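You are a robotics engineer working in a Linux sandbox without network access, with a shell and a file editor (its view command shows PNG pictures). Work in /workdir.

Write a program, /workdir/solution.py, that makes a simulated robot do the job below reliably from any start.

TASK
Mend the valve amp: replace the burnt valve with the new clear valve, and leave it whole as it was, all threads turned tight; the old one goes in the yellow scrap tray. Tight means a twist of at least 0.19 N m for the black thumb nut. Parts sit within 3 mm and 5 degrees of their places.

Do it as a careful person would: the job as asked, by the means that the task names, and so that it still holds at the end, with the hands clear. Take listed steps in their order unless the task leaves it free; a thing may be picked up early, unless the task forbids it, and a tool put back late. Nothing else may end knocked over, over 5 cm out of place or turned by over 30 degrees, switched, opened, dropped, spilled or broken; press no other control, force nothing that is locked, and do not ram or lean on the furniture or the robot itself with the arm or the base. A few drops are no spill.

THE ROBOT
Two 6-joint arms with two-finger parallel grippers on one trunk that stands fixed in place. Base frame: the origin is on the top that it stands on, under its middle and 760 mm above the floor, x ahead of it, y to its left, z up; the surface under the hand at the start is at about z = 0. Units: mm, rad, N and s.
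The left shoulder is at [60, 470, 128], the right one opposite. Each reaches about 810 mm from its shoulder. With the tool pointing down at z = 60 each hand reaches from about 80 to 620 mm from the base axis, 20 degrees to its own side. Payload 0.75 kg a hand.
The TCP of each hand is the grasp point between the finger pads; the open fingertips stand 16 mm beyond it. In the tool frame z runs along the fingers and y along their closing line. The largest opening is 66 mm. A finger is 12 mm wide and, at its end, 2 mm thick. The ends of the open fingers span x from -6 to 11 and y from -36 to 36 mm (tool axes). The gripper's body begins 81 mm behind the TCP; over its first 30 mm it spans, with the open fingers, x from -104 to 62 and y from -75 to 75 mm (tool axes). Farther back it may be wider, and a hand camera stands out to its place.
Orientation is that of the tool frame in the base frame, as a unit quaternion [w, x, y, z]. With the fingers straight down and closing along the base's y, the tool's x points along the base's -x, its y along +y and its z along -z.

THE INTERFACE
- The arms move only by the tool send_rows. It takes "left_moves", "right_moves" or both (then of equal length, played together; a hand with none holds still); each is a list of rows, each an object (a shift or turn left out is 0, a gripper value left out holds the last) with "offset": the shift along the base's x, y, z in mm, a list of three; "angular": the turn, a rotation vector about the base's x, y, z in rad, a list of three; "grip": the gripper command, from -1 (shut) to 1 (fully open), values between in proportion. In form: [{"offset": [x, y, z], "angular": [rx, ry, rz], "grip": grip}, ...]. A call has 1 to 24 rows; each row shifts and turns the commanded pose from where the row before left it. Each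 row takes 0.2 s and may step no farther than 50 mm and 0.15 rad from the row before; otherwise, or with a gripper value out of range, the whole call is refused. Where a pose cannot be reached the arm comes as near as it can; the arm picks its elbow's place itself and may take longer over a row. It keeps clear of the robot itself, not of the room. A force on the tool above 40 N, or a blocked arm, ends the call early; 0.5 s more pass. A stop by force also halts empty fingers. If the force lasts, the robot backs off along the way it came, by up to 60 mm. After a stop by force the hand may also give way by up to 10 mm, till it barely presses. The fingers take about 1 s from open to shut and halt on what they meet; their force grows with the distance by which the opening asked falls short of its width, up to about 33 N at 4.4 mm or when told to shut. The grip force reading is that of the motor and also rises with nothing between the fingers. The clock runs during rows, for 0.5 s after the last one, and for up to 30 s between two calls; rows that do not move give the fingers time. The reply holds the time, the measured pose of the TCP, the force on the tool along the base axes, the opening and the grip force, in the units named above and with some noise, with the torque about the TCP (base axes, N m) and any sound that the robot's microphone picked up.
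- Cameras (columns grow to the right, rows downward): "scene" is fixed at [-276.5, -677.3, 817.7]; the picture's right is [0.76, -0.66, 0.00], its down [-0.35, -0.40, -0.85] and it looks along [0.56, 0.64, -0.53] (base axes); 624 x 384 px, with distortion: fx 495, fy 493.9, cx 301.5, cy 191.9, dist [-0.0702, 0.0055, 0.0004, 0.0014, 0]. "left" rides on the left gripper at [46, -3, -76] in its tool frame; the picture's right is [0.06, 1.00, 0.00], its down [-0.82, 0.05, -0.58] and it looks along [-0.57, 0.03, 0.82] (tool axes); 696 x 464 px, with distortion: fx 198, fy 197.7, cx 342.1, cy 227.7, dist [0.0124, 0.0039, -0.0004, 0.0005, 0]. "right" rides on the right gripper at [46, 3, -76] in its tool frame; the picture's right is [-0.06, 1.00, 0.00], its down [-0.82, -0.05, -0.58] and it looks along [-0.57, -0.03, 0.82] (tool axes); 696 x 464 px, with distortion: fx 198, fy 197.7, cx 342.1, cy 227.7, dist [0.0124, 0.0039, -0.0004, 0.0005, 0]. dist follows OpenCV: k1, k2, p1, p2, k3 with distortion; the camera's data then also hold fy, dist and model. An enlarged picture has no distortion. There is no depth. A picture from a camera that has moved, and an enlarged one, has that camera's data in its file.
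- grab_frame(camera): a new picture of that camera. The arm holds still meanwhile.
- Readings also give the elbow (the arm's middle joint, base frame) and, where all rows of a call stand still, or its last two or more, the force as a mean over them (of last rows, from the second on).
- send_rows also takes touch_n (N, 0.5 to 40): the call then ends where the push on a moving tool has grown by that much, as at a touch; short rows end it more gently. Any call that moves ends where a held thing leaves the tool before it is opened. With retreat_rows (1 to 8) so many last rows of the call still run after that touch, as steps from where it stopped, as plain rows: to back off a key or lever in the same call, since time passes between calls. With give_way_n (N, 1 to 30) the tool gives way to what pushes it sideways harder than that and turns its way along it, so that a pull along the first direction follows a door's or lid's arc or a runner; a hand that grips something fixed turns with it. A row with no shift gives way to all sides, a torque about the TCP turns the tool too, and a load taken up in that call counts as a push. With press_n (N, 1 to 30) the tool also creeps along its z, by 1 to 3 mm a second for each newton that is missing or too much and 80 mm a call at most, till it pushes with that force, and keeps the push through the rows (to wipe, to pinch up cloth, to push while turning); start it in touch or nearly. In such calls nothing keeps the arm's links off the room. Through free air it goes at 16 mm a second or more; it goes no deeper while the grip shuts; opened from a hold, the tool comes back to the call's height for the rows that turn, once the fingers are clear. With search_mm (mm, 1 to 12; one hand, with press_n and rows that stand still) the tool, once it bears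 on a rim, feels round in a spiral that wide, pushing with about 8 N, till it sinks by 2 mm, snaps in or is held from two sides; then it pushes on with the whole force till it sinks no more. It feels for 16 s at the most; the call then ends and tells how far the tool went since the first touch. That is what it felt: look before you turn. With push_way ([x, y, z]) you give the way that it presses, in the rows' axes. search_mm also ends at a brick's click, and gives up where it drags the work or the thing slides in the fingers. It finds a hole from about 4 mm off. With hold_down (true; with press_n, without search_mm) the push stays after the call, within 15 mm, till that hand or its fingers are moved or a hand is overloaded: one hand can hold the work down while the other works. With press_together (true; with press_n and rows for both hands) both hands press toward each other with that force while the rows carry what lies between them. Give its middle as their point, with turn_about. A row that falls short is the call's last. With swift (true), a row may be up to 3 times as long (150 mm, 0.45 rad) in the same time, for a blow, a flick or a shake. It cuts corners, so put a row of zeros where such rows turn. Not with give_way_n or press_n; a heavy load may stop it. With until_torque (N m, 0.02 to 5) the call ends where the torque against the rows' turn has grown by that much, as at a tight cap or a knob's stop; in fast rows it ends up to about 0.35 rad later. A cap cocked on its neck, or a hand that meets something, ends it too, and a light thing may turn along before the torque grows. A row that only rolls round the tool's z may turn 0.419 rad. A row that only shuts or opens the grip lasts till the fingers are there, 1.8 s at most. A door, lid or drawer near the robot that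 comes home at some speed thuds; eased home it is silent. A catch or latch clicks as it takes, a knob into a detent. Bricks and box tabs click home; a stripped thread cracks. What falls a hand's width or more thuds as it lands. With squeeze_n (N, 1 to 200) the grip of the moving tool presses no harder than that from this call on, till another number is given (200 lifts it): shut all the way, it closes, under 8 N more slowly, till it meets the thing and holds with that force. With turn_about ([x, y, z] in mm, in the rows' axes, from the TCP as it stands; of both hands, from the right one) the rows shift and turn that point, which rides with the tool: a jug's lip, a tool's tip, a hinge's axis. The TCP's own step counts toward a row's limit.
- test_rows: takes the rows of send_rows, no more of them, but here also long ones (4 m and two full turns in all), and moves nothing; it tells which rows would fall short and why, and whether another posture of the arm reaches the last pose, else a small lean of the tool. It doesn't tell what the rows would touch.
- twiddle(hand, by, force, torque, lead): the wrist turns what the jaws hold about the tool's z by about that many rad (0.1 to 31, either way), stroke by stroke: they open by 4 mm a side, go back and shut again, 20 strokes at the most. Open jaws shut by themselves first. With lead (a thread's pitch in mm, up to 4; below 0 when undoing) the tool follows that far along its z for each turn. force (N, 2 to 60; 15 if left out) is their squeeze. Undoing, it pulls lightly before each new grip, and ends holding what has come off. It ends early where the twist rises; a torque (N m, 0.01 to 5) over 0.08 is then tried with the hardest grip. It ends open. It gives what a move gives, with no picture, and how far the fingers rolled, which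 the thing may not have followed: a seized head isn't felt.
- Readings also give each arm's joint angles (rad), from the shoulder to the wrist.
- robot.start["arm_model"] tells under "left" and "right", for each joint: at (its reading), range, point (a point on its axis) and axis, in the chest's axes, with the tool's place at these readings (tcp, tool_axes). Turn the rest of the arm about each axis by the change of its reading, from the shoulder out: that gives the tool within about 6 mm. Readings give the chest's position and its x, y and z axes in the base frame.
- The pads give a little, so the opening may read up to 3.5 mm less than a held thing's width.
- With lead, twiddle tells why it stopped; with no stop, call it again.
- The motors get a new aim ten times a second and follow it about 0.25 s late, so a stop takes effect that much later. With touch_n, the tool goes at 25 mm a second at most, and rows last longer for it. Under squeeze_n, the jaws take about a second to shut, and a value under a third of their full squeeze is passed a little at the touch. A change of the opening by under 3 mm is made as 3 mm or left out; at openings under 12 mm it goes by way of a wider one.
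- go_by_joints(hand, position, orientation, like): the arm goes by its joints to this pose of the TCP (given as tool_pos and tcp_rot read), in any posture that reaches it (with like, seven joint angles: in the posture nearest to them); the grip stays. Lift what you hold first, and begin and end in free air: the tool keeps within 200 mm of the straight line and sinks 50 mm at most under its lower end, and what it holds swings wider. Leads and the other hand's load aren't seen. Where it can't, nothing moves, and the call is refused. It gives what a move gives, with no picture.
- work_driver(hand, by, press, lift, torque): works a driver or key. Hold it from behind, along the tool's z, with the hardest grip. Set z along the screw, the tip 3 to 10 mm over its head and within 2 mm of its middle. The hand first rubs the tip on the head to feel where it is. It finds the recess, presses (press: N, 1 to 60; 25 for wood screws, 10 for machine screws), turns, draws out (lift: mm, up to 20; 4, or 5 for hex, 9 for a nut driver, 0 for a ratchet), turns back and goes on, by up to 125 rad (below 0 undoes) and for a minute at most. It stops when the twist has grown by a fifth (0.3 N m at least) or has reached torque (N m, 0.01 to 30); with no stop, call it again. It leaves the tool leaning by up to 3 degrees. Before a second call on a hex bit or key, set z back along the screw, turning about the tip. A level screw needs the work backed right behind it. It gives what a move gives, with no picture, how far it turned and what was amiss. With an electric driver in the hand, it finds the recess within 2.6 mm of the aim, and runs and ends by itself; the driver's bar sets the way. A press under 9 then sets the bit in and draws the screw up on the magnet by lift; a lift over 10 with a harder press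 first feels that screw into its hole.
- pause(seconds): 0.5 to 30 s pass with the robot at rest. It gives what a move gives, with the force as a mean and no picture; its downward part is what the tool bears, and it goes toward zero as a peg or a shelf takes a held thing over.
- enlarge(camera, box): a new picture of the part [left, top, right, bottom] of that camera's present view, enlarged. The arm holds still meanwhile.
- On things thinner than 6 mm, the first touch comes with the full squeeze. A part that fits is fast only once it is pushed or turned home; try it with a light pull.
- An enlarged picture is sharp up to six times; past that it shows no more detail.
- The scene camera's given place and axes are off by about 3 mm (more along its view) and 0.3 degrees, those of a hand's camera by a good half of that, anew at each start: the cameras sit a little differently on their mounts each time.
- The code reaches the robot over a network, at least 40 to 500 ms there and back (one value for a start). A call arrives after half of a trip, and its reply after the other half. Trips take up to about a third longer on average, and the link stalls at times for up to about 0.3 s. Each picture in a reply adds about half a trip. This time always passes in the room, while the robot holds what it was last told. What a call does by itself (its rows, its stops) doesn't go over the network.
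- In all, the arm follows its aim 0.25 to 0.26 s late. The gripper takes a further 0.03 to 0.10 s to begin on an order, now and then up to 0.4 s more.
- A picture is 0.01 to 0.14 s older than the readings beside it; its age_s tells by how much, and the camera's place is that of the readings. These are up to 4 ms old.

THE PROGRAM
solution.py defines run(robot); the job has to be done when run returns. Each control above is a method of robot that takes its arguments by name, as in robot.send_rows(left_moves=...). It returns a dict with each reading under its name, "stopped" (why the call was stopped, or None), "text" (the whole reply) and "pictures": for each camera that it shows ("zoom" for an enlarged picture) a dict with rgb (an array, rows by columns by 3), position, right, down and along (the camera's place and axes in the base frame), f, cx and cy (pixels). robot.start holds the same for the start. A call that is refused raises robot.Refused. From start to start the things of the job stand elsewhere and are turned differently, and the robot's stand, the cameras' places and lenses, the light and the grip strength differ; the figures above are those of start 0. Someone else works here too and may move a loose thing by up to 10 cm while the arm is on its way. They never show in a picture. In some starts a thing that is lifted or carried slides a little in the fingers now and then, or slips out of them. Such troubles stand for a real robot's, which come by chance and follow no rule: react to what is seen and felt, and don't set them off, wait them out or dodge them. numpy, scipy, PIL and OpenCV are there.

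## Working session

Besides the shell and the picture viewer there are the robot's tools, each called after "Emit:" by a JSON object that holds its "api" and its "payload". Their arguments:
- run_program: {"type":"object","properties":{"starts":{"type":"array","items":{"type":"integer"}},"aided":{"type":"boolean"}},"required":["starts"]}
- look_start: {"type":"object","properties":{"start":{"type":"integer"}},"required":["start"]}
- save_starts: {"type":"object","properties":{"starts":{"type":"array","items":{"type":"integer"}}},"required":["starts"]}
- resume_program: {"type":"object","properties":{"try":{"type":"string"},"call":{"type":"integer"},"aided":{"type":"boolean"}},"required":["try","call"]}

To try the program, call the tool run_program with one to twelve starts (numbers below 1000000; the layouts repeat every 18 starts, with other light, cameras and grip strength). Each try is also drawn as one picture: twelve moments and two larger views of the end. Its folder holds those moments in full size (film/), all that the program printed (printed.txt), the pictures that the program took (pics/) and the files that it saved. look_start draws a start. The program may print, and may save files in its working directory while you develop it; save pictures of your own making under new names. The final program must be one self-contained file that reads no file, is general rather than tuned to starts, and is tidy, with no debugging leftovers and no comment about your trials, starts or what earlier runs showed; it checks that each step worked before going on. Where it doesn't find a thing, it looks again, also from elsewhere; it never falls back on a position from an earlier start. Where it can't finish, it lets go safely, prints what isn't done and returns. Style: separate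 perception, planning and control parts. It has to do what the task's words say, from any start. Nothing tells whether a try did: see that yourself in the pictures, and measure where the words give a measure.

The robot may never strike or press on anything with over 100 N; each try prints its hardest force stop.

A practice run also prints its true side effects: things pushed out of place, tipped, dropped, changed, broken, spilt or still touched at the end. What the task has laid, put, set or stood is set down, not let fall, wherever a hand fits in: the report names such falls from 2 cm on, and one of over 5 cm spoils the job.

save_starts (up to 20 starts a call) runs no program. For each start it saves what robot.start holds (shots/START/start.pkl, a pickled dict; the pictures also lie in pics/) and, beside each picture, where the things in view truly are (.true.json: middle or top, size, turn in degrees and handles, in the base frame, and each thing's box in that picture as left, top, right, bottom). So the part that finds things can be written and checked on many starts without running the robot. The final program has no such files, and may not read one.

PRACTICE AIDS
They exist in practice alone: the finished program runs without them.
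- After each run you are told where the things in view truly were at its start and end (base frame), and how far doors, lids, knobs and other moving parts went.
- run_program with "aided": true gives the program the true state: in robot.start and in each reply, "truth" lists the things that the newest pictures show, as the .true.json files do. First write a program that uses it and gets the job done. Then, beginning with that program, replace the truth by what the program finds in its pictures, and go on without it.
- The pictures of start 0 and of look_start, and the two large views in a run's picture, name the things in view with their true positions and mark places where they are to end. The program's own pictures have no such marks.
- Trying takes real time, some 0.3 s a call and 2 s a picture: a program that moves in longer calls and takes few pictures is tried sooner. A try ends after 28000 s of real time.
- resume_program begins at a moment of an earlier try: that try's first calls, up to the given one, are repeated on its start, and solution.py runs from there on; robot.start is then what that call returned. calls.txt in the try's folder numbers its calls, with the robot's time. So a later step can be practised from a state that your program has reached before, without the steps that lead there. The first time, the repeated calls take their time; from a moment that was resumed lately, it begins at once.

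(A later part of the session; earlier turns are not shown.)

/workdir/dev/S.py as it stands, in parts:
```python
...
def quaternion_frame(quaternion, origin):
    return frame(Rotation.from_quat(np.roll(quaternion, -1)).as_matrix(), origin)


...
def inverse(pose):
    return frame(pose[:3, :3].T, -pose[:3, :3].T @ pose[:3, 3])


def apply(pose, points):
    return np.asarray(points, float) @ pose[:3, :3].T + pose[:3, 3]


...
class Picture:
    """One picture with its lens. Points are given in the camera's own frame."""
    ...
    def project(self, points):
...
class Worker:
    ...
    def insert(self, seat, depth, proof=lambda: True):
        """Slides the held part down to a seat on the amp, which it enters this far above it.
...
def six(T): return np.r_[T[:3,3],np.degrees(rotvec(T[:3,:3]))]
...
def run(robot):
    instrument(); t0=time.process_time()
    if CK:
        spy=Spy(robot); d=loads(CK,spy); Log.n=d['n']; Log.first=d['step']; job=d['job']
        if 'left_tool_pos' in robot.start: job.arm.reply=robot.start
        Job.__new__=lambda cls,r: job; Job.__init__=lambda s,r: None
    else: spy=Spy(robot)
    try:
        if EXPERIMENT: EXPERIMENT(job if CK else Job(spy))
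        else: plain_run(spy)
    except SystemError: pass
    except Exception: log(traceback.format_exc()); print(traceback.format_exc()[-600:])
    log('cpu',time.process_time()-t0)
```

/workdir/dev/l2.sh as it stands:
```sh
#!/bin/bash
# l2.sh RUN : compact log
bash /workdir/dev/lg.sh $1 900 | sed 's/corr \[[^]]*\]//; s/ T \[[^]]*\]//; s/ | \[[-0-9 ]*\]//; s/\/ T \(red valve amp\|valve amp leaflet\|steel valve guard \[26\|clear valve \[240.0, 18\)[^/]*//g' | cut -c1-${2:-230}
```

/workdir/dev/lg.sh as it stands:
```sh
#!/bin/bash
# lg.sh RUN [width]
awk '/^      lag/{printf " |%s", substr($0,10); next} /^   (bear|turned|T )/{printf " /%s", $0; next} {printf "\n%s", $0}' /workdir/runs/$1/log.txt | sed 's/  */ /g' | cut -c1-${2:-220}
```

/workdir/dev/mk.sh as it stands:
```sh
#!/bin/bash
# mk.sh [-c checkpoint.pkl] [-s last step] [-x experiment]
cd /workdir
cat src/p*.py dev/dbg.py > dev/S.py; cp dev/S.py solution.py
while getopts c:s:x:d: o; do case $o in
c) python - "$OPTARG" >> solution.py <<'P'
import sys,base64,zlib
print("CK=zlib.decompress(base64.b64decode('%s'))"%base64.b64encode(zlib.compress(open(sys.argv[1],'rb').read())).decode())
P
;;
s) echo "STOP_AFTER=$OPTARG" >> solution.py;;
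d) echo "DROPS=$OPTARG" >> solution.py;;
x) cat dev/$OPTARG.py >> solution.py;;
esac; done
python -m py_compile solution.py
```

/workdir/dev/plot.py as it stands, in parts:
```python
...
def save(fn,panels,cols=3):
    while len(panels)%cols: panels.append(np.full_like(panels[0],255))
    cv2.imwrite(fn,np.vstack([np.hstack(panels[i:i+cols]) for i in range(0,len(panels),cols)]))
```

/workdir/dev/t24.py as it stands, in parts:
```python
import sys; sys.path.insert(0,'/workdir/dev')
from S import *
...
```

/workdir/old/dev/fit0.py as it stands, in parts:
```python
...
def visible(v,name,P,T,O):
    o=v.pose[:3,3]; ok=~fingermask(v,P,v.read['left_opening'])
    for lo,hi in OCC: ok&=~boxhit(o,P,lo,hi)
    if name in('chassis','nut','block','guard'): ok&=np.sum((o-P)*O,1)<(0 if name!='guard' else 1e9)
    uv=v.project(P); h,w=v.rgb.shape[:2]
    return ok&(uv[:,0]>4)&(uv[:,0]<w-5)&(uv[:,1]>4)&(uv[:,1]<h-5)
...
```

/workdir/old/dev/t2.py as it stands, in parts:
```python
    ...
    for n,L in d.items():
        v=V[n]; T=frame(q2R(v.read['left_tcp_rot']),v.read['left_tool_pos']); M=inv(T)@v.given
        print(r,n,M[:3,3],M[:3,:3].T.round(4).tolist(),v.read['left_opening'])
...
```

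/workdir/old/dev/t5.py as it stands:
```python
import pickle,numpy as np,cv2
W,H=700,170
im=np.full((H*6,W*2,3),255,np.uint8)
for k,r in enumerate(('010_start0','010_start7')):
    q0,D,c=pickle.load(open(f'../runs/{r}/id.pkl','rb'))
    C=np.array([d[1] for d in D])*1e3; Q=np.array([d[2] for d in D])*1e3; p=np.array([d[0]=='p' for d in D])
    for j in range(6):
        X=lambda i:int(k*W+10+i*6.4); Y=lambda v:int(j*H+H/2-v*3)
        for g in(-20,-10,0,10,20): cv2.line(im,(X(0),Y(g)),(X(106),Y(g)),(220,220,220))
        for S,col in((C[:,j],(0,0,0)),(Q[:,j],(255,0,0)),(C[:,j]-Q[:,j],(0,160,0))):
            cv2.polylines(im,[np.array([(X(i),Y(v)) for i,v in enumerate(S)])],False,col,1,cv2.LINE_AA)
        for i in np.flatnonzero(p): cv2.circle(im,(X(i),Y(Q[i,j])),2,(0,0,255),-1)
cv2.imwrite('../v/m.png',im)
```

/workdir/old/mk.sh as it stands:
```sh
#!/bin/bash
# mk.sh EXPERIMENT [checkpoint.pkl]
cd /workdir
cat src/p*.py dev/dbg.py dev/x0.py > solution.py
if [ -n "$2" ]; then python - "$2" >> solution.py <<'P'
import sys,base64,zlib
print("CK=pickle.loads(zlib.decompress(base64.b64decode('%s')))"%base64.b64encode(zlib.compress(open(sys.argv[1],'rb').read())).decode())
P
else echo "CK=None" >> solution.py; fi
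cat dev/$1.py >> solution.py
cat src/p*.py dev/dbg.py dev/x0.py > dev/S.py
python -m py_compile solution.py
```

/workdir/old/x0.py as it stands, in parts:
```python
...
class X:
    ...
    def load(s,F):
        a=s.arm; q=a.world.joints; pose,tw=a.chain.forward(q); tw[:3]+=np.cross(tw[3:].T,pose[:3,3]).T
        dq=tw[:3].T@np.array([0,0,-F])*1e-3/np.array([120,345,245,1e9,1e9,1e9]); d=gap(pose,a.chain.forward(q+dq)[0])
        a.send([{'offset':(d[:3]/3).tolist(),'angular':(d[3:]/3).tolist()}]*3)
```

View /workdir/v/a.png

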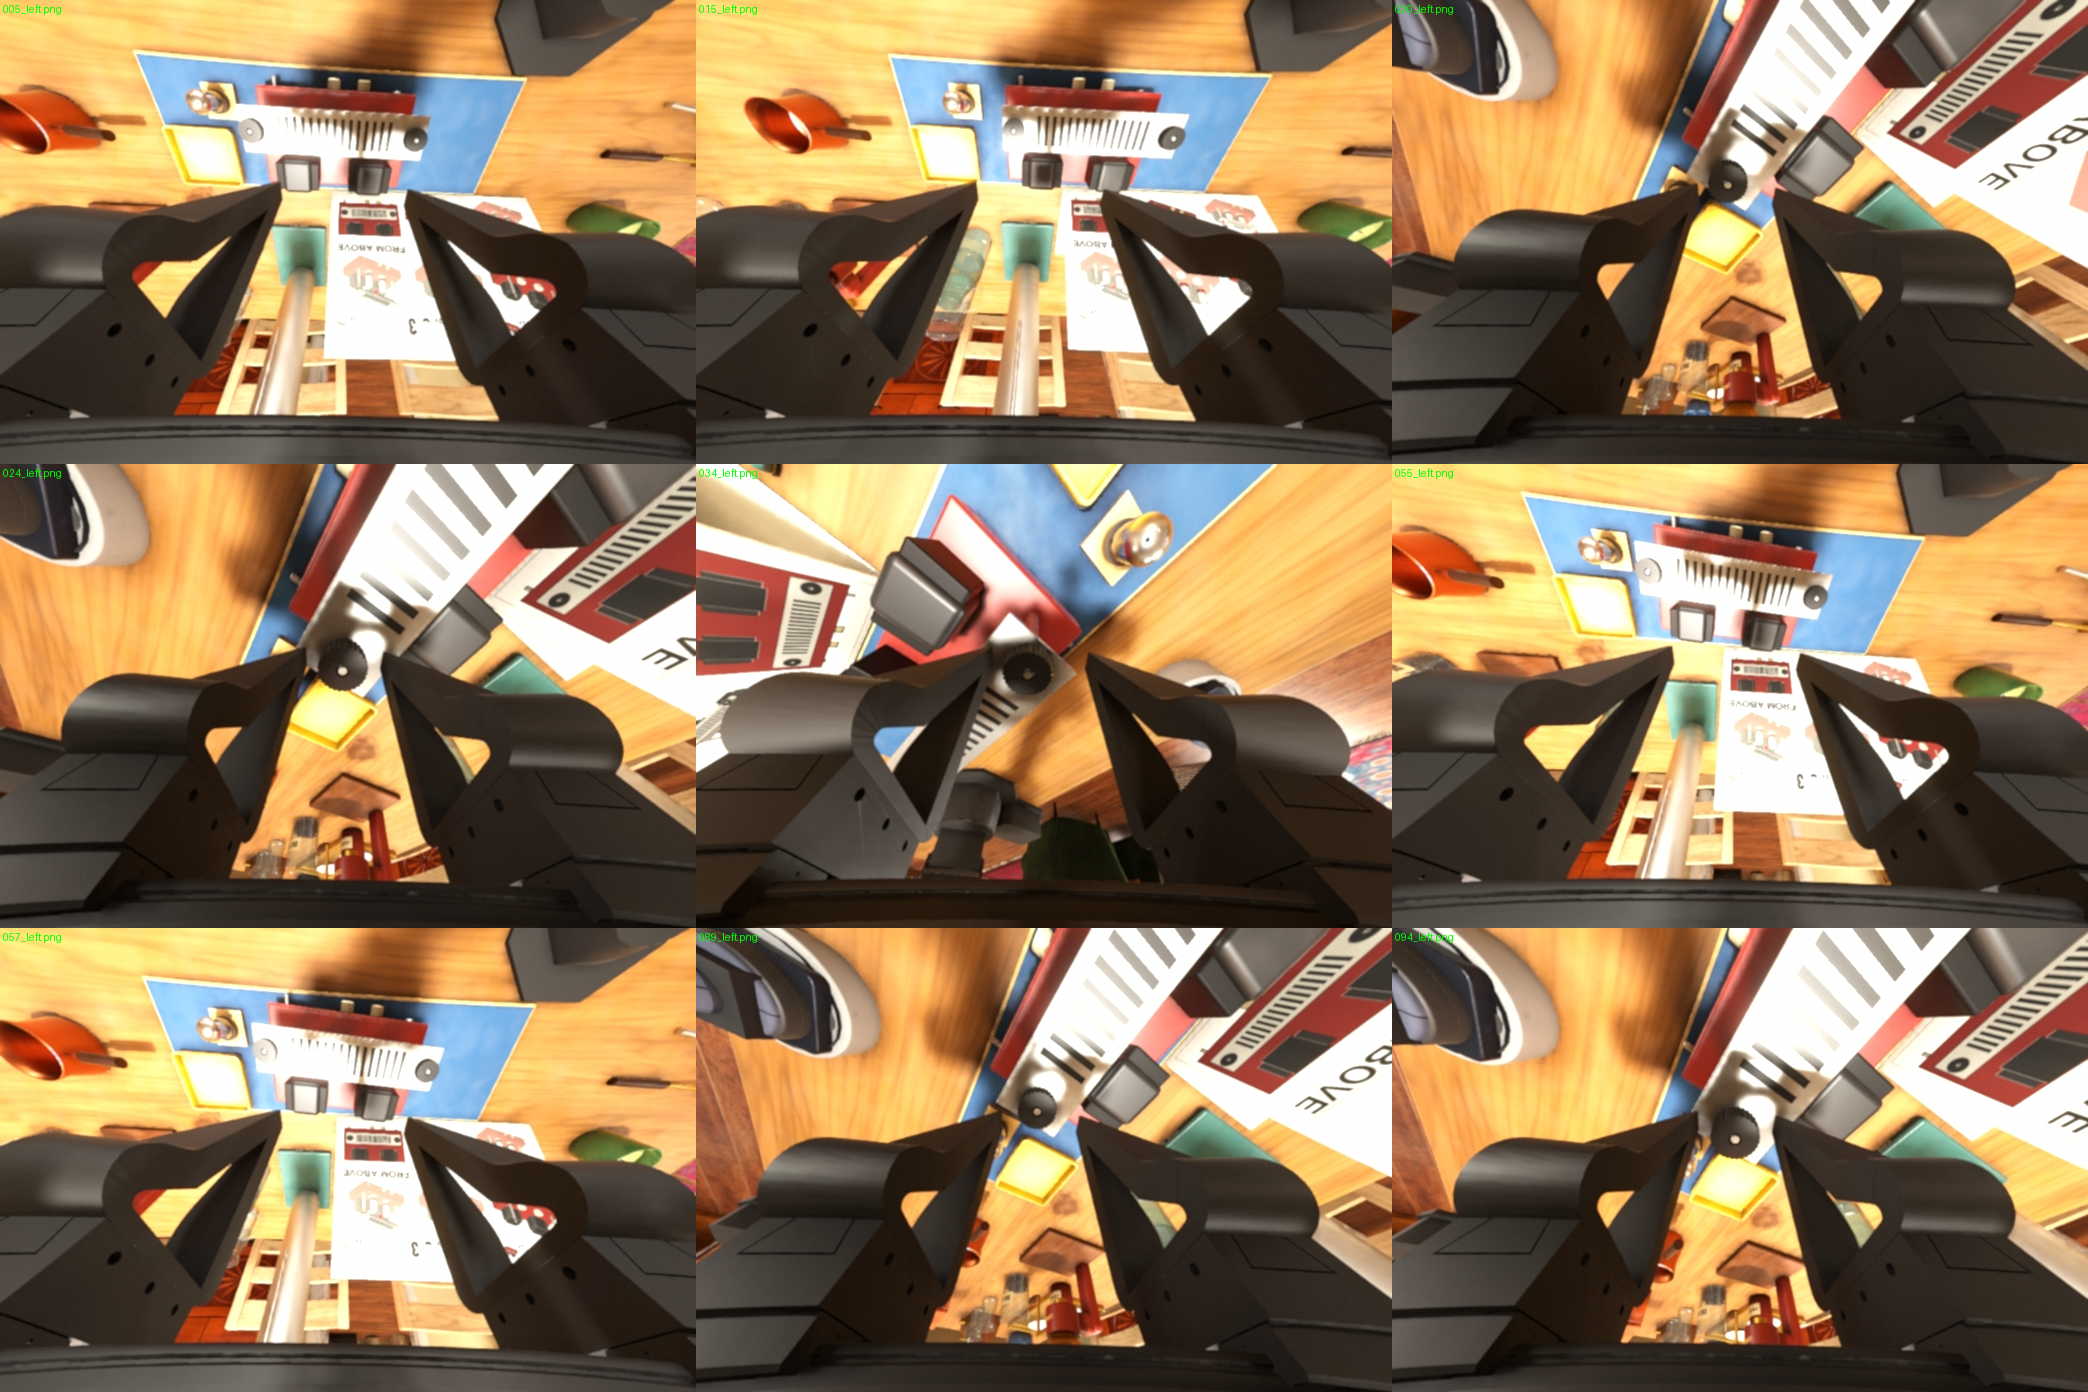

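```bash
cd /workdir && cat src/p3_perception.py
```

```text
# ======================================================================================
# Perception
# ======================================================================================

def brightness(rgb):
    return rgb.sum(-1) + 45.0


CUES = {
    "blue": lambda c: 3 * (c[..., 2] - c[..., 0]) / brightness(c),
    "warm": lambda c: 3 * (c[..., 0] - c[..., 2]) / brightness(c),
    "red": lambda c: 3 * (c[..., 0] - (c[..., 1] + c[..., 2]) / 2) / brightness(c),
    "light": lambda c: np.log(brightness(c)),
    "dark": lambda c: -np.log(brightness(c)),
}


def hue_within(centre, width, least_saturation, least_value):
    return lambda h, s, v: (abs(wrap(h - centre, 360)) < width) & (s > least_saturation) & (v > least_value)


COLOURS = {
    "red": hue_within(0, 13, 0.4, 0.1),
    "blue": hue_within(210, 30, 0.2, 0.08),
    "warm": hue_within(45, 23, 0.1, 0.15),
    "yellow": hue_within(56, 10, 0.45, 0.3),
    "glaring": lambda h, s, v: v > 0.9,
    "grey": lambda h, s, v: s * v < 0.22 * v + 0.03,
    "dark": lambda h, s, v: v < 0.65 * cv2.morphologyEx(v, cv2.MORPH_CLOSE, np.ones((35, 35), np.uint8)),
}


class Picture:
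    """One picture with its lens. Points are given in the camera's own frame."""

    def __init__(self, data):
        self.rgb = np.asarray(data["rgb"], np.float32)
        self.size = np.array(self.rgb.shape[1::-1])
        self.focal = np.array([data["f"], data.get("fy", data["f"])])
        self.centre = np.array([data["cx"], data["cy"]])
        self.dist = np.array(data.get("dist", np.zeros(5)), float)
        self.pose = axes_frame([data["right"], data["down"], data["along"]], data["position"])
        self.lens = np.eye(4)

    def project(self, points):
        depth = np.maximum(points[..., 2], 1.0)
        x, y = points[..., 0] / depth, points[..., 1] / depth
        k1, k2, p1, p2, k3 = self.dist
        r2 = np.minimum(x * x + y * y, 6.0)
        gain = 1 + r2 * (k1 + r2 * (k2 + r2 * k3))
        bent = np.stack([x * gain + 2 * p1 * x * y + p2 * (r2 + 2 * x * x),
                         y * gain + 2 * p2 * x * y + p1 * (r2 + 2 * y * y)], -1)
        return bent * self.focal + self.centre

    def shows(self, points, border=4):
        pixels = self.project(points)
        inside = np.all((pixels > border) & (pixels < self.size - 1 - border), axis=-1)
        return inside & (points[..., 2] > 15)

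    def colours(self, pixels):
        pixels = pixels.astype(np.float32)
        return cv2.remap(self.rgb, pixels[..., 0], pixels[..., 1], cv2.INTER_LINEAR,
                         borderMode=cv2.BORDER_REPLICATE)

    def mask(self, colour):
        """Where the picture has this colour."""
        smooth = cv2.GaussianBlur(self.rgb, (0, 0), 0.8) / 255
        return COLOURS[colour](*cv2.split(cv2.cvtColor(smooth, cv2.COLOR_RGB2HSV)))

    def find_edges(self, pixels, normals, cue, reach):
        """Searches along each outward normal; gives the way to the best edge, and its strength."""
        steps = np.arange(-reach - 4, reach + 4.01, 0.5)
        lines = pixels[:, None] + steps[:, None] * normals[:, None]
        along = normals[:, None, ::-1] * (-1, 1)
        profile = sum(self.colours(lines + k * along) for k in (-1, 0, 1)) / 3
        change = 2 * gaussian_filter1d(profile, 1.5, axis=1, order=1)
        if cue == "any":
            strength = 1.7 * norm(change, axis=2) / gaussian_filter1d(brightness(profile), 3, axis=1)
        else:
            strength = -2 * gaussian_filter1d(CUES[cue](profile), 2, axis=1, order=1)
        rows = np.arange(len(pixels))
        best = 8 + np.argmax((strength * np.exp(-0.35 * (steps / reach) ** 2))[:, 8:-8], axis=1)
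        slope = np.einsum("nsc,nc->ns", change, profile[rows, best + 4] - profile[rows, best - 4])
        near = best[:, None] + np.arange(-3, 4)
        peak = near[rows, np.argmax(slope[rows[:, None], near], axis=1)]
        before, at, after = (slope[rows, peak + k] for k in (-1, 0, 1))
        fraction = np.clip(0.5 * (before - after) / np.minimum(before - 2 * at + after, -1e-6), -1, 1)
        return steps[peak] + 0.5 * fraction, strength[rows, best]


class Body:
    """A rigid thing whose pose is estimated, relative to the thing that carries it."""

    def __init__(self, name, solids, slot):
        self.name, self.kind, self.solids, self.slot = name, name.split()[-1], solids, slot
        self.parent, self.seat, self.located, self.last_seen = None, np.eye(4), False, np.zeros(3)


class World:
    """One Kalman filter over the arm's reading errors, the camera's mount and all parts' poses."""

    JOINT_ERROR = np.array([1.5, 1.5, 1.5, 2.5, 2.5, 3.0]) * DEG
    HAND_ERROR = np.array([0.7, 0.7, 0.7, 0.4 * DEG, 0.4 * DEG, 0.4 * DEG])
    MOUNT_ERROR = np.array([1.2, 1.2, 1.2, 0.2 * DEG, 0.2 * DEG, 0.2 * DEG])

    def __init__(self, chain, mount):
        self.chain, self.joints, self.opening = chain, chain.zero, 66.0
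        self.roll = mount[0, 0]
        self.state, self.cov = np.zeros(6), np.diag(self.JOINT_ERROR ** 2)
        self.bodies = []
        self.hand, self.camera = self.add("hand", []), self.add("camera", [])
        self.put(self.hand, None, np.eye(4), self.HAND_ERROR)
        self.put(self.camera, self.hand, mount, self.MOUNT_ERROR)

    def add(self, name, solids):
        body = Body(name, solids, slice(len(self.state), len(self.state) + 6))
        self.state, self.cov = np.pad(self.state, (0, 6)), np.pad(self.cov, (0, 6))
        self.bodies.append(body)
        return body

    @property
    def parts(self):
        return [body for body in self.bodies if body.solids and body.located]

    def put(self, body, parent, seat, doubt):
        """Starts a body's estimate anew, at this pose on this parent."""
        body.parent, body.seat, body.located = parent, seat, True
        self.state[body.slot] = self.cov[body.slot] = self.cov[:, body.slot] = 0
        self.loosen(body, doubt)

    def loosen(self, body, doubt):
        self.cov[body.slot, body.slot] += np.diag(np.square(doubt))

    def snapshot(self):
        return self.state.copy(), self.cov.copy(), [(body.parent, body.seat, body.located) for body in self.bodies]

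    def restore(self, snapshot):
        self.state, self.cov = snapshot[0].copy(), snapshot[1].copy()
        for body, placing in zip(self.bodies, snapshot[2]):
            body.parent, body.seat, body.located = placing

    def follow(self, joints, opening):
        """Takes new joint readings; what was known of the hand's local error fades as it moves."""
        kept, slot = np.exp(-norm(joints - self.joints) / 0.3), self.hand.slot
        self.joints, self.opening = joints, opening
        self.state[slot] *= kept
        self.cov[slot] *= kept
        self.cov[:, slot] *= kept
        self.loosen(self.hand, self.HAND_ERROR * np.sqrt(1 - kept ** 2))

    def layout(self, state):
        """Each body's pose, and how it moves with the state."""
        result = {None: (np.eye(4), np.zeros((6, len(state))))}

        def place(body):
            if body not in result:
                base, sway = place(body.parent)
                sway = sway.copy()
                if body is self.hand:
                    base, sway[:, :6] = self.chain.forward(self.joints + state[:6])
                pose = base @ body.seat @ small(state[body.slot])
                sway[:, body.slot] = twist_map(frame((base @ body.seat)[:3, :3], pose[:3, 3]))
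                result[body] = pose, sway
            return result[body]

        for body in self.bodies:
            place(body)
        return result

    def pose(self, body, on=None):
        layout = self.layout(self.state)
        return inverse(layout[on][0]) @ layout[body][0]

    def joints_for(self, pose, near):
        """The joint readings at which the hand truly has this pose, or None."""
        offsets = self.state[:6]
        joints = self.chain.solve(pose @ inverse(small(self.state[self.hand.slot])), near + offsets)
        return None if joints is None else joints - offsets

    def behind_fingers(self, points):
        """Which points (camera frame) lie behind the fingers, at their present opening."""
        x, y = np.moveaxis(points[..., :2] / np.maximum(points[..., 2:], 1.0), -1, 0)
        across, down = abs(x + self.roll * y), y - self.roll * x + 0.228
        tip = self.opening * 0.0052
        return (down > -0.04 + 0.08 * (across - tip)) & (across > tip * (1 + 1.08 * np.maximum(down, 0)) - 0.035)


class Edges:
    """Points on a solid's outline (in its body's frame), and where the picture shows them."""

    def __init__(self, body, solid, points, pixels, normals, found):
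        self.body, self.solid, self.points = body, solid, points
        self.pixels, self.normals, self.found = pixels, normals, found


class Fit:
    """Brings the outlines of the parts onto the edges in a picture of the hand's camera."""

    SPACING = 6.0

    def __init__(self, world, picture):
        self.world, self.picture = world, picture
        self.state, self.cov, self.edges = world.state, world.cov, []

    def outline(self, solid, to_view):
        """Evenly spread points of a solid's silhouette, with their pixels and outward normals."""
        corners = apply(to_view, solid.points)
        if corners[:, 2].max() < 15:
            return None
        eye = inverse(to_view)[:3, 3]
        towards = solid.points - eye
        if solid.planes is None:
            if eye[2] < solid.points[0, 2] + 1:
                return None
            axis = np.array([0, 0, -1.0])
        else:
            axis = -solid.planes[np.argmax(solid.planes @ np.r_[eye, 1]), :3]
        if (towards @ axis).min() < 1:
            return None
        side = np.cross(axis, np.eye(3)[np.argmin(abs(axis))])
        flat = towards @ np.column_stack([side, np.cross(axis, side)]) / (towards @ axis)[:, None]
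        ring = solid.points[ConvexHull(flat).vertices]
        ring = np.vstack([ring, ring[:1]])
        run = np.r_[0, np.cumsum(norm(np.diff(ring, axis=0), axis=1))]
        depth = max(norm(towards, axis=1).min(), 60.0)
        count = int(np.clip(run[-1] * self.picture.focal[0] / depth / self.SPACING, 12, 260))
        at = (np.arange(count) + 0.5) * run[-1] / count
        points, ahead, behind = (np.column_stack([np.interp(at + d, run, c, period=run[-1]) for c in ring.T])
                                 for d in (0, 0.4 * run[-1] / count, -0.4 * run[-1] / count))
        straight = norm(ahead - behind, axis=1) > 0.77 * run[-1] / count
        keep = straight & self.picture.shows(apply(to_view, points))
        pixels, ahead, behind = (self.picture.project(apply(to_view, p[keep])) for p in (points, ahead, behind))
        normals = (ahead - behind)[:, ::-1] * (1, -1)
        return points[keep], pixels, normals / (norm(normals, axis=1, keepdims=True) + 1e-9)

    def hidden(self, points, layout, margin=0.0):
        """Which of these points (base frame) the fingers or other solids hide from the camera."""
        camera = layout[self.world.camera][0]
        result = self.world.behind_fingers(apply(inverse(camera), points))
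        for body in self.world.parts:
            to_body = inverse(layout[body][0])
            eye, ends = apply(to_body, camera[:3, 3]), apply(to_body, points)
            length = norm(ends - eye, axis=1)
            for solid in body.solids:
                if solid.planes is None or not solid.opaque:
                    continue
                height = solid.planes @ np.r_[eye, 1] - margin
                rate = (ends - eye) @ solid.planes[:, :3].T
                cross = -height / np.where(abs(rate) < 1e-9, 1e-9, rate)
                enters = np.where(rate < 0, cross, 0).max(1)
                leaves = np.where(rate >= 0, cross, np.inf).min(1)
                result |= (enters < leaves) & (enters < 1 - (1.5 + 2 * margin) / length)
        return result

    def visible(self, solids):
        """What is in view of the outlines of these (body, solid) pairs: body, solid, points, pixels, normals."""
        layout = self.world.layout(self.state)
        to_camera = inverse(layout[self.world.camera][0] @ self.picture.lens)
        drawn = [(body, solid, self.outline(solid, to_camera @ layout[body][0])) for body, solid in solids]
        drawn = [(body, solid, outline) for body, solid, outline in drawn if outline and len(outline[0])]
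        if not drawn:
            return []
        points = [apply(layout[body][0], outline[0]) for body, _, outline in drawn]
        seen = np.split(~self.hidden(np.vstack(points), layout), np.cumsum([len(each) for each in points])[:-1])
        return [(body, solid, *(values[keep] for values in outline))
                for (body, solid, outline), keep in zip(drawn, seen) if keep.any()]

    def match(self, reach):
        """Looks for the edges of all solids that can't be mistaken within this reach (pixels)."""
        layout, solids = self.world.layout(self.state), []
        for body in self.world.parts:
            for solid in body.solids:
                depth = norm(apply(layout[body][0], solid.points.mean(0)) - layout[self.world.camera][0][:3, 3])
                if solid.cue and reach <= max(2.5, solid.clear * self.picture.focal[0] / depth):
                    solids.append((body, solid))
        self.edges = []
        for body, solid, points, pixels, normals in self.visible(solids):
            way, strength = self.picture.find_edges(pixels, normals, solid.cue, reach)
            self.edges.append(Edges(body, solid, points, pixels + way[:, None] * normals, normals, strength > 0.04))

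    def slide(self, body, reach):
        """Shifts a body's outline sideways by up to reach mm. Gives the best contrast along it, and that shift."""
        steps = np.arange(-reach, reach + 0.1, 1.5)
        shifts = np.stack(np.meshgrid(steps, steps, [0.0]), -1).reshape(-1, 3)
        to_camera = inverse(self.world.pose(self.world.camera) @ self.picture.lens)
        total, count = np.zeros(len(shifts)), 20
        for _, solid, points, _, normals in self.visible([(body, solid) for solid in body.solids if solid.cue]):
            pixels = self.picture.project(apply(to_camera, apply(self.world.pose(body), points) + shifts[:, None]))
            across = normals * self.picture.focal[0] / 300
            inner, outer = self.picture.colours(pixels - across), self.picture.colours(pixels + across)
            contrast = (1.7 * norm(inner - outer, axis=-1) / brightness((inner + outer) / 2) if solid.cue == "any"
                        else CUES[solid.cue](inner) - CUES[solid.cue](outer))
            total, count = total + np.clip(contrast, 0, 0.4).sum(1), count + len(points)
        return total.max() / count, shifts[np.argmax(total)]

    def misfit(self, edges, layout):
        """The misfit in pixels, its change with the state, and the misfit that is to be expected."""
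        (pose, sway), (camera, camera_sway) = layout[edges.body], layout[self.world.camera]
        camera = camera @ self.picture.lens
        points = apply(pose, edges.points)
        seen = apply(inverse(camera), points)
        error = np.sum((self.picture.project(seen) - edges.pixels) * edges.normals, axis=1)
        scale = self.picture.focal[0] / seen[:, 2:]
        pull = scale * np.column_stack([edges.normals, -np.sum(edges.normals * seen[:, :2], axis=1) / seen[:, 2]])
        pull = pull @ camera[:3, :3].T
        slope = np.hstack([pull, np.cross(points, pull)]) @ (sway - camera_sway)
        return error, slope, np.hypot(0.35, 0.15 * norm(pull, axis=1))

    def solve(self, reach):
        prior, cov = self.world.state, self.world.cov
        for _ in range(4 if self.edges else 0):
            layout = self.world.layout(self.state)
            error, slope, noise = map(np.concatenate, zip(*(self.misfit(e, layout) for e in self.edges)))
            noise = np.maximum(noise, reach / 8)
            weight = np.concatenate([e.found for e in self.edges]) / (1 + (error / noise) ** 2) / (3 * noise) ** 2
            information = slope.T @ (slope * weight[:, None])
            self.cov = np.linalg.solve(np.eye(len(prior)) + cov @ information, cov)
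            self.state = prior + self.cov @ (slope.T @ (weight * (slope @ (self.state - prior) - error)))

    def doubt(self):
        """The angle by which the least certain part may lie off its expected place in the view."""
        layout, angles = self.world.layout(self.state), [1.2 * DEG]
        camera, camera_sway = layout[self.world.camera]
        for body in self.world.parts:
            pose, sway = layout[body]
            sway, way = sway - camera_sway, pose[:3, 3] - camera[:3, 3]
            sway = np.cross((sway[:3] + np.cross(sway[3:].T, pose[:3, 3]).T).T, way / (way @ way))
            angles.append(2 * np.sqrt(np.trace(sway.T @ self.cov @ sway)))
        return min(max(angles), 6 * DEG)

    def track(self):
        """Fits from coarse to fine."""
        reach = self.doubt() * self.picture.focal[0]
        while True:
            self.match(max(round(reach), 2))
            self.solve(reach)
            if reach < 1.5:
                return self
            reach *= 0.55

    def agreement(self, *things):
        """How many outline points of these bodies or solids are in view, and the share that lies on edges."""
        layout, good = self.world.layout(self.state), [np.zeros(0)]
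        for edges in self.edges:
            if edges.body in things or edges.solid in things:
                error, _, noise = self.misfit(edges, layout)
                good.append(edges.found & (abs(error) < 2 * noise))
        good = np.concatenate(good)
        return len(good), good.sum() / max(len(good), 1)

    def shows(self, thing, share=0.55):
        count, good = self.agreement(thing)
        return count >= 12 and good >= share

    def score(self, *bodies):
        count, good = self.agreement(*bodies)
        return count * (good - 0.4)

    def accept(self):
        self.world.state, self.world.cov = self.state.copy(), (self.cov + self.cov.T) / 2
```

```bash
cd /workdir && bash dev/mk.sh -s 1 && echo ok
```

```text
ok
```

Emit:
{"api": "run_program", "payload": {"starts": [215], "aided": true}}

```text
start 215: the program ran to its end; ended at 34 s after 27 calls; force stops 0; side effects: none; picture: runs/065_start215/film.png
truly, at the start (base frame, mm): red valve amp middle [258.0, 150.0, 88.0], turned -90.0 degrees; steel valve guard middle [240.0, 150.0, 146.0], turned -90.0 degrees; clear valve middle [240.0, 186.0, 103.0], turned -90.0 degrees; clear valve middle [220.0, -35.0, 54.0], turned -90.0 degrees; black thumb nut middle [240.0, 242.0, 158.0], turned -90.0 degrees; black thumb nut middle [240.0, 58.0, 158.0], turned -90.0 degrees; burnt valve middle [240.0, 114.0, 103.0], turned -90.0 degrees; amp scrap top [309.0, -82.0, 15.0], turned -90.0 degrees; valve amp leaflet middle [464.0, 356.0, 133.0], turned -90.0 degrees; music box lid middle [268.0, -630.0, 80.0], turned to -0.0 degrees (shut 0.0, open 100.0); coffee mill crank middle [490.0, -383.0, 101.0], turned to 0.0 degrees (shut 0.0, open 360.0); coffee bean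 jar middle [470.0, -470.0, 50.0], turned -90.0 degrees; music box crank middle [280.0, -657.0, 40.0], turned to 0.0 degrees (shut 0.0, open 360.0); music box middle [270.0, -630.0, 38.0], turned -90.0 degrees; coffee pot middle [270.0, -263.0, 45.0], turned 90.0 degrees; soda stand head middle [530.0, 70.0, 385.0], slid to 0.0 (shut 0.0, open 150.0)
truly, at the end (base frame, mm): red valve amp middle [274.0, 140.0, 88.0], turned -81.0 degrees; steel valve guard middle [257.0, 137.0, 146.0], turned -81.0 degrees; clear valve middle [251.0, 173.0, 103.0], turned -81.0 degrees; clear valve middle [221.0, -35.0, 54.0], turned -90.0 degrees; black thumb nut middle [242.0, 228.0, 158.0], turned -81.0 degrees; black thumb nut middle [271.0, 46.0, 158.0], turned -81.0 degrees; burnt valve middle [262.0, 102.0, 103.0], turned -81.0 degrees; amp scrap top [310.0, -82.0, 15.0], turned -90.0 degrees; music box lid middle [268.0, -630.0, 80.0], turned to -0.0 degrees (shut 0.0, open 100.0); soda stand head middle [530.0, 70.0, 385.0], slid to 0.0 (shut 0.0, open 150.0); soda siphon stand gas button middle [530.0, 70.0, 411.0], slid to -0.0 (shut 0.0, open 6.0); coffee mill crank middle [490.0, -383.0, 101.0], turned to 0.0 degrees (shut 0.0, open 360.0); repair work board middle [266.0, 150.0, 13.0], turned -90.0 degrees; coffee bean jar middle [470.0, -470.0, 50.0], turned -90.0 degrees; music box crank middle [280.0, -657.0, 40.0], turned to 0.0 degrees (shut 0.0, open 360.0); music box middle [270.0, -630.0, 38.0], turned -90.0 degrees
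truly, parts that move: music box lid turns from 0 (shut) to 100 (open) degrees: -0 at the start, -0 to -0 on the way, -0 at the end; coffee mill crank turns from 0 (shut) to 360 (open) degrees: 0 at the start, 0 to 0 on the way, 0 at the end; music box crank turns from 0 (shut) to 360 (open) degrees: 0 at the start, 0 to 0 on the way, 0 at the end; soda stand head slides from 0 (shut) to 150 (open) mm: 0 at the start, 0 to 0 on the way, 0 at the end; soda siphon stand gas button slides from 0 (shut) to 6 (open) mm: -0 at the start, -0 to -0 on the way, -0 at the end
Trouble: the amp is not where it should be.
.world.held or log('   not shown',short(b,f.world),'%d/%.2f'%f.agreement(b)))
                                                                                      ~~~~~^^^^^^^^^^^
  File "solution.py", line 2107, in short
    def short(b,w): return {'thumb nut':'nut%d'%(b is w.nuts[1]),'fitted valve':'v%d'%(b is w.valves[1]),'burnt valve':'burnt','new valve':'new'}.get(b.name,b.name)
                                                                                                                                                      ^^^^^^
AttributeError: 'Solid' object has no attribute 'name'
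```

```bash
cd /workdir && bash dev/l2.sh $(ls runs | tail -1) 260 | head -75
```

```text
== STEP 0 find the amp and the tray call 0
#1 go_by_joints t 1.7 p [325.1 346.8 318.1] J6 0.433 F [0.9 -1.3 1.6] op 65.9 0.1 
- survey
#2 1r [0.0 0.0 0.0] 0.00 g66 t 2.5 p [325.1 346.8 318.1] J6 0.433 F [1.3 -0.1 2.6] op 65.9 0.0
- travel
#3 9r [-72.2 -191.3 9.0] 0.00 t 5.1 p [252.7 157.9 320.1] J6 1.018 F [-1.7 3.5 -4.2] op 65.9 0.1
 discover True [267.8 153.9 10.7 -0.0 -0.0 0.1] [-1.1 -0.8 -0.0 0.0 -0.0 -0.1] [-0.1 -0.5 -0.4 1.0 0.9 -0.1]
- spot
#5 look board:78/0.86 amp:93/0.94 guard:205/0.56 nut0:33/0.36 nut1:34/0.32 new:20/0.45 | hand [-18.5 6.8 314.7 0.9 1.8 -0.4] 
 tray True [42.4 -240.6 -0.0 0.0 0.0 47.9]
== STEP 1 take off the first thumb nut call 5
 offset nut0 0.0 -0.0 0.0
- reach
- travel
#6 11r [-7.8 -98.2 -126.7] -1.05 t 10.8 p [246.4 59.4 197.7] J6 0.110 F [0.2 -0.1 1.2] op 65.9 0.0
#7 1r [0.0 0.0 0.0] 0.00 g40 t 12.0 p [246.2 59.5 197.1] J6 0.110 F [-1.1 2.3 -0.6] op 40.2 0.1
#8 look board:37/0.65 amp:66/1.00 guard:182/0.88 nut0:57/0.61 | hand [-22.4 -87.0 191.4 0.0 0.1 -59.6] 
#9 look board:53/0.79 amp:56/0.98 guard:215/0.96 nut0:159/0.83 | hand [-22.6 -87.0 191.2 0.2 0.2 -59.7] 
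#10 2r [-2.7 -4.8 -15.1] 0.00 t 13.9 p [243.6 54.2 184.4] J6 0.112 F [0.4 -1.0 1.9] op 40.2 0.1
#11 4r [3.1 2.9 -13.0] 0.01 t 15.3 p [243.6 54.7 166.8] J6 0.115 F [0.6 -4.1 6.9] op 40.2 0.0
#12 look board:30/0.77 amp:60/1.00 guard:184/0.78 nut0:73/0.67 | hand [-23.9 -92.6 160.7 -0.0 -0.1 -60.0] 
#13 2r [-2.8 -2.0 3.1] -0.01 t 16.9 p [243.6 54.6 166.8] J6 0.115 F [1.0 -2.1 3.2] op 40.2 0.2
#14 2r [-1.0 1.0 -0.0] 0.00 t 17.9 p [243.6 54.7 166.8] J6 0.115 F [1.7 -2.2 2.9] op 40.2 0.2
#15 2r [-0.3 0.5 -0.0] -0.00 t 19.0 p [243.6 54.7 166.8] J6 0.115 F [1.8 -4.0 4.1] op 40.2 0.1
#16 2r [-0.5 0.3 -0.0] -0.00 t 20.0 p [242.4 55.6 167.1] J6 0.106 F [1.9 -3.5 2.8] op 40.2 0.1
#17 2r [1.6 -1.2 -5.6] 0.01 t 21.0 p [242.3 55.8 167.1] J6 0.108 F [-0.9 1.7 3.6] op 40.2 0.3
 settled [0.1 -0.2 -1.1 0.1 -0.6 0.0] beside 0.12 sag [1 -16 -7 2 3 2] play [5 11 11 3 6 4]
 offset nut0 0.2 -0.0 0.0
- regrip
#18 1r [0.0 0.0 0.0] 0.00 g50 t 22.4 p [239.4 54.8 167.4] J6 0.110 F [1.1 -2.3 2.5] op 49.9 0.1
#19 8r [0.0 0.0 0.0] -2.96 t 24.7 p [218.8 50.2 163.9] J6 -2.815 F [-9.9 5.3 7.2] op 49.5 0.1
#20 look board:47/0.74 amp:122/0.05 guard:54/0.41 nut0:45/0.13 new:42/0.38 | hand [-48.8 -100.7 159.2 1.2 1.6 129.9] 
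!! TROUBLE Trouble the amp is not where it should be
- retreat
#21 4r [0.0 0.0 36.1] 0.00 t 26.6 p [241.1 56.2 194.6] J6 -2.834 F [-0.9 3.9 -1.6] op 49.9 0.0
#22 go_by_joints t 27.5 p [241.2 56.1 190.7] J6 -2.834 F [-0.2 -0.6 1.3] op 49.9 0.0 
- survey
#23 1r [0.0 0.0 0.0] 0.00 g66 t 28.5 p [241.2 56.1 189.8] J6 -2.834 F [0.6 -1.7 2.1] op 65.9 0.0
- travel
#24 2r [-0.2 -1.7 12.9] 0.00 t 29.6 p [240.8 56.8 198.7] J6 -2.834 F [-2.3 6.2 -3.0] op 65.9 0.0
#25 10r [0.0 0.0 0.0] 3.87 t 32.2 p [241.2 56.1 198.6] J6 1.023 F [-0.3 0.4 0.4] op 65.9 0.1
#26 7r [9.3 103.3 134.2] 0.13 t 34.2 p [250.3 155.5 327.6] J6 1.035 F [-0.7 0.8 -3.2] op 65.9 0.2
Traceback (most recent call last):
 File "solution.py", line 2176, in run
 else: plain_run(spy)
 ~~~~~~~~~^^^^^
 File "solution.py", line 2030, in run
 if not job.attempt(step):
 ~~~~~~~~~~~^^^^^^
 File "solution.py", line 1762, in attempt
 self.survey()
 ~~~~~~~~~~~^^
 File "solution.py", line 2116, in g
 r=f(s,*a,**k); report(s,m,r,*a); return r
 File "solution.py", line 1779, in survey
 if bench.discover(picture):
 ~~~~~~~~~~~~~~^^^^^^^^^
 File "solution.py", line 2116, in g
 r=f(s,*a,**k); report(s,m,r,*a); return r
 File "solution.py", line 868, in discover
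 if fit.shows(BOARD[0], 0.65) and fit.shows(AMP[0], 0.65):
 ~~~~~~~~~^^^^^^^^^^^^^^^^
 File "solution.py", line 2116, in g
 r=f(s,*a,**k); report(s,m,r,*a); return r
 ~~~~~~^^^^^^^^^^
 File "solution.py", line 2134, in <lambda>
 after(Fit,'shows',lambda f,m,r,b,*a: r or b is f.world.held or log(' not shown',short(b,f.world),'%d/%.2f'%f.agreement(b)))
 ~~~~~^^^^^^^^^^^
 File "solution.py", line 2107, in short
 def short(b,w): return {'thumb nut':'nut%d'%(b is w.nuts[1]),'fitted valve':'v%d'%(b is w.valves[1]),'burnt valve':'burnt','new valve':'new'}.get(b.name,b.name)
 ^^^^^^
AttributeError: 'Solid' object has no attribute 'name'

cpu 5.300085965
```

```bash
cd /workdir && sed -i "s/^def short(b,w): return {/def short(b,w): return 'solid' if isinstance(b,Solid) else {/" dev/dbg.py && ls shots | tr '\n' ' '; ls dev | tr '\n' ' '; cat runs/064_start215/pics/000_left.json | tr -d ' \n'; echo; grep -l -i "tip" dev/*.py | tr '\n' ' '
```

```text
0 1 10 11 12 13 14 15 16 17 2 20 21 22 23 24 25 26 27 28 29 3 30 31 32 33 34 35 36 37 38 39 4 5 6 7 8 9 S.py dbg.py ed.py l2.sh l3.sh lg.sh lint.py mk.sh mont.py pc.py plot.py shares.py slides.py t1.py t10.py t11.py t12.py t13.py t14.py t15.py t16.py t17.py t18.py t19.py t2.py t20.py t21.py t22.py t23.py t24.py t25.py t26.py t27.py t28.py t29.py t3.py t30.py t31.py t32.py t33.py t34.py t4.py t5.py t6.py t7.py t8.py t9.py tslides.py v.py x1.py x2.py x3.py {"position":[278.4,344.0,396.3],"right":[-0.0591,0.9983,0.008],"down":[0.8257,0.0444,0.5623],"along":[0.5608,0.0398,-0.827],"f":198.0,"cx":342.1,"cy":227.7,"fy":197.7,"dist":[0.0124,0.0039,-0.0004,0.0005,0],"model":"radial","age_s":0.039}
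dev/S.py dev/dbg.py dev/t10.py dev/t13.py dev/t22.py dev/t31.py dev/t32.py dev/t5.py dev/t6.py dev/x3.py 
```

Emit:
{"api": "save_starts", "payload": {"starts": [211,212,213,214,215,216,217,218,219,220,221,222]}}

```text
shots/211: start.pkl, pics/000_scene.true.json, pics/000_right.true.json, pics/000_left.true.json
shots/212: start.pkl, pics/000_scene.true.json, pics/000_right.true.json, pics/000_left.true.json
shots/213: start.pkl, pics/000_scene.true.json, pics/000_right.true.json, pics/000_left.true.json
shots/214: start.pkl, pics/000_scene.true.json, pics/000_right.true.json, pics/000_left.true.json
shots/215: start.pkl, pics/000_scene.true.json, pics/000_right.true.json, pics/000_left.true.json
shots/216: start.pkl, pics/000_scene.true.json, pics/000_right.true.json, pics/000_left.true.json
shots/217: start.pkl, pics/000_scene.true.json, pics/000_right.true.json, pics/000_left.true.json
shots/218: start.pkl, pics/000_scene.true.json, pics/000_right.true.json, pics/000_left.true.json
shots/219: start.pkl, pics/000_scene.true.json, pics/000_right.true.json, pics/000_left.true.json
shots/220: start.pkl, pics/000_scene.true.json, pics/000_right.true.json, pics/000_left.true.json
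shots/221: start.pkl, pics/000_scene.true.json, pics/000_right.true.json, pics/000_left.true.json
shots/222: start.pkl, pics/000_scene.true.json, pics/000_right.true.json, pics/000_left.true.json
```

```bash
cd /workdir && head -30 dev/t5.py; echo ------; head -30 dev/t6.py; bash dev/mk.sh; cat > dev/t35.py <<'E'
import sys; sys.path.insert(0,'/workdir/dev')
from S import *
import glob
ims=[]
for n in [0,1,2,3,20,21,211,212,213,214,215,216,217,218,219,220,221,222]:
    s=pickle.load(open(f'/workdir/shots/{n}/start.pkl','rb')); d=s['pictures']['left']; p=Picture(d)
    m=inverse(quaternion_frame(s['left_tcp_rot'],s['left_tool_pos']))@p.pose
    print(n,six(m),p.focal,p.centre,p.dist,p.size,s['left_opening'])
    im=cv2.resize(p.rgb[165:225,250:440].astype(np.uint8),None,fx=3,fy=3,interpolation=cv2.INTER_CUBIC)
    for y in(-33,33):
        for x in(-6,6,11):
            u=p.project(apply(inverse(m),(x,y,15.7))); cv2.circle(im,tuple(int(v) for v in ((u-(250,165))+.5)*3),1,(0,255,0),-1)
    cv2.putText(im,str(n),(5,15),0,.5,(0,0,255),2); ims.append(im)
Image.fromarray(np.vstack([np.hstack(ims[i:i+3]) for i in range(0,18,3)])).save('/workdir/v/a.png')
E
python dev/t35.py
```

```text
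import sys; sys.path.insert(0,'dev'); from S import *
import glob,os
from multiprocessing import Pool
class R: pass
def one(n):
    r=R(); r.start=pickle.load(open('shots/%d/start.pkl'%n,'rb')); a=Arm(r,'left'); b=a.bench; p=Picture(r.start['pictures']['left'])
    ok=b.discover(p)
    if not ok: return n,'no amp',np.zeros((200,400,3),np.uint8)
    t=b.find_tray(p); s=six(b.pose(b.tray,b.board)); b.tray.located=True; f=Fit(b,p).track()
    uv=p.project(apply(inverse(b.pose(b.camera))@b.pose(b.board),(44,-232,10))); m=np.concatenate([draw(f),np.repeat(p.mask('yellow')[...,None],3,2).astype(np.uint8)*255],2)
    m=np.pad(m,((100,100),(100,100),(0,0))); x,y=np.clip(uv.astype(int)+100,60,(800,600)); c=m[y-50:y+50,x-50:x+50]; c=cv2.resize(np.hstack([c[...,:3],c[...,3:]]),None,fx=2,fy=2)
    return n,'%s %s %d/%.2f'%(t,fm(s[[0,1,2,5]],0),*f.agreement(b.tray)),c
if __name__=='__main__':
    ns=sorted(int(os.path.basename(d)) for d in glob.glob('shots/*'))
    out=Pool(6).map(one,ns)
    for o in out: print(o[0],o[1],end=' | ')
    ims=[o[2] for o in out]; ims+=[0*ims[0]]*(-len(ims)%5)
    Image.fromarray(np.vstack([np.hstack(ims[i:i+5]) for i in range(0,len(ims),5)])).save('/tmp/a.png')
------
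import sys; sys.path.insert(0,'dev'); from S import *
import glob
from multiprocessing import Pool
def one(n):
    w,p=load_look(n[:-4])
    if p.focal[0]>300: return None
    if n.endswith('d.pkl'): w.discover(p)
    w.tray.located=False
    board=w.pose(w.board); seen=w.plan(p,apply(board,(44,-232,15)),48,6,True).valid.mean()
    t=time.time(); ok=w.find_tray(p)
    return '%s seen %.2f score %.2f %s'%(n[5:-4],seen,w.score,fm(six(w.tray.seat)[[0,1,5]]-(44,-232,0),0) if ok else ''),seen,ok,time.time()-t
if __name__=='__main__':
    out=[o for o in Pool(2).map(one,sorted(glob.glob('runs/030_start[456]/L[02]0*.pkl'))) if o]
    for o in out:
        if o[1]>.7 or o[2]: print(o[0],end=' | ')
    print(max(o[3] for o in out))
0 [ 47.73  -2.88 -76.49 -28.07 -26.51  83.57] [198.  197.7] [342.1 227.7] [ 0.01  0.   -0.    0.    0.  ] [696 464] 66.1
1 [ 47.52  -2.88 -76.27 -28.06 -26.3   83.62] [198.  197.7] [342.1 227.7] [ 0.01  0.   -0.    0.    0.  ] [696 464] 66.0
2 [ 47.56  -2.68 -76.18 -27.92 -26.45  83.59] [198.  197.7] [342.1 227.7] [ 0.01  0.   -0.    0.    0.  ] [696 464] 66.0
3 [ 47.62  -2.78 -76.27 -27.99 -26.51  83.59] [198.  197.7] [342.1 227.7] [ 0.01  0.   -0.    0.    0.  ] [696 464] 66.1
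20 [ 47.64  -2.7  -76.46 -28.13 -26.52  83.55] [198.  197.7] [342.1 227.7] [ 0.01  0.   -0.    0.    0.  ] [696 464] 66.1
21 [ 47.42  -2.92 -76.58 -28.15 -26.36  83.64] [198.  197.7] [342.1 227.7] [ 0.01  0.   -0.    0.    0.  ] [696 464] 66.0
211 [ 47.77  -2.68 -76.28 -28.03 -26.52  83.59] [198.  197.7] [342.1 227.7] [ 0.01  0.   -0.    0.    0.  ] [696 464] 66.0
212 [ 47.52  -2.78 -75.97 -28.09 -26.46  83.73] [198.  197.7] [342.1 227.7] [ 0.01  0.   -0.    0.    0.  ] [696 464] 66.1
213 [ 47.52  -2.77 -76.39 -28.12 -26.4   83.52] [198.  197.7] [342.1 227.7] [ 0.01  0.   -0.    0.    0.  ] [696 464] 66.0
214 [ 47.52  -2.93 -76.57 -28.06 -26.38  83.7 ] [198.  197.7] [342.1 227.7] [ 0.01  0.   -0.    0.    0.  ] [696 464] 66.0
215 [ 47.42  -2.68 -76.07 -28.05 -26.47  83.54] [198.  197.7] [342.1 227.7] [ 0.01  0.   -0.    0.    0.  ] [696 464] 65.9
216 [ 47.54  -2.51 -76.16 -28.04 -26.51  83.61] [198.  197.7] [342.1 227.7] [ 0.01  0.   -0.    0.    0.  ] [696 464] 65.9
217 [ 47.67  -2.78 -76.08 -28.2  -26.46  83.58] [198.  197.7] [342.1 227.7] [ 0.01  0.   -0.    0.    0.  ] [696 464] 65.9
218 [ 47.58  -2.78 -76.48 -28.06 -26.42  83.59] [198.  197.7] [342.1 227.7] [ 0.01  0.   -0.    0.    0.  ] [696 464] 66.1
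219 [ 47.42  -2.88 -76.38 -27.96 -26.42  83.53] [198.  197.7] [342.1 227.7] [ 0.01  0.   -0.    0.    0.  ] [696 464] 65.9
220 [ 47.23  -2.75 -76.37 -28.06 -26.34  83.7 ] [198.  197.7] [342.1 227.7] [ 0.01  0.   -0.    0.    0.  ] [696 464] 66.0
221 [ 47.69  -2.49 -76.28 -28.18 -26.67  83.49] [198.  197.7] [342.1 227.7] [ 0.01  0.   -0.    0.    0.  ] [696 464] 66.0
222 [ 47.52  -2.83 -76.18 -28.17 -26.51  83.67] [198.  197.7] [342.1 227.7] [ 0.01  0.   -0.    0.    0.  ] [696 464] 66.0
```

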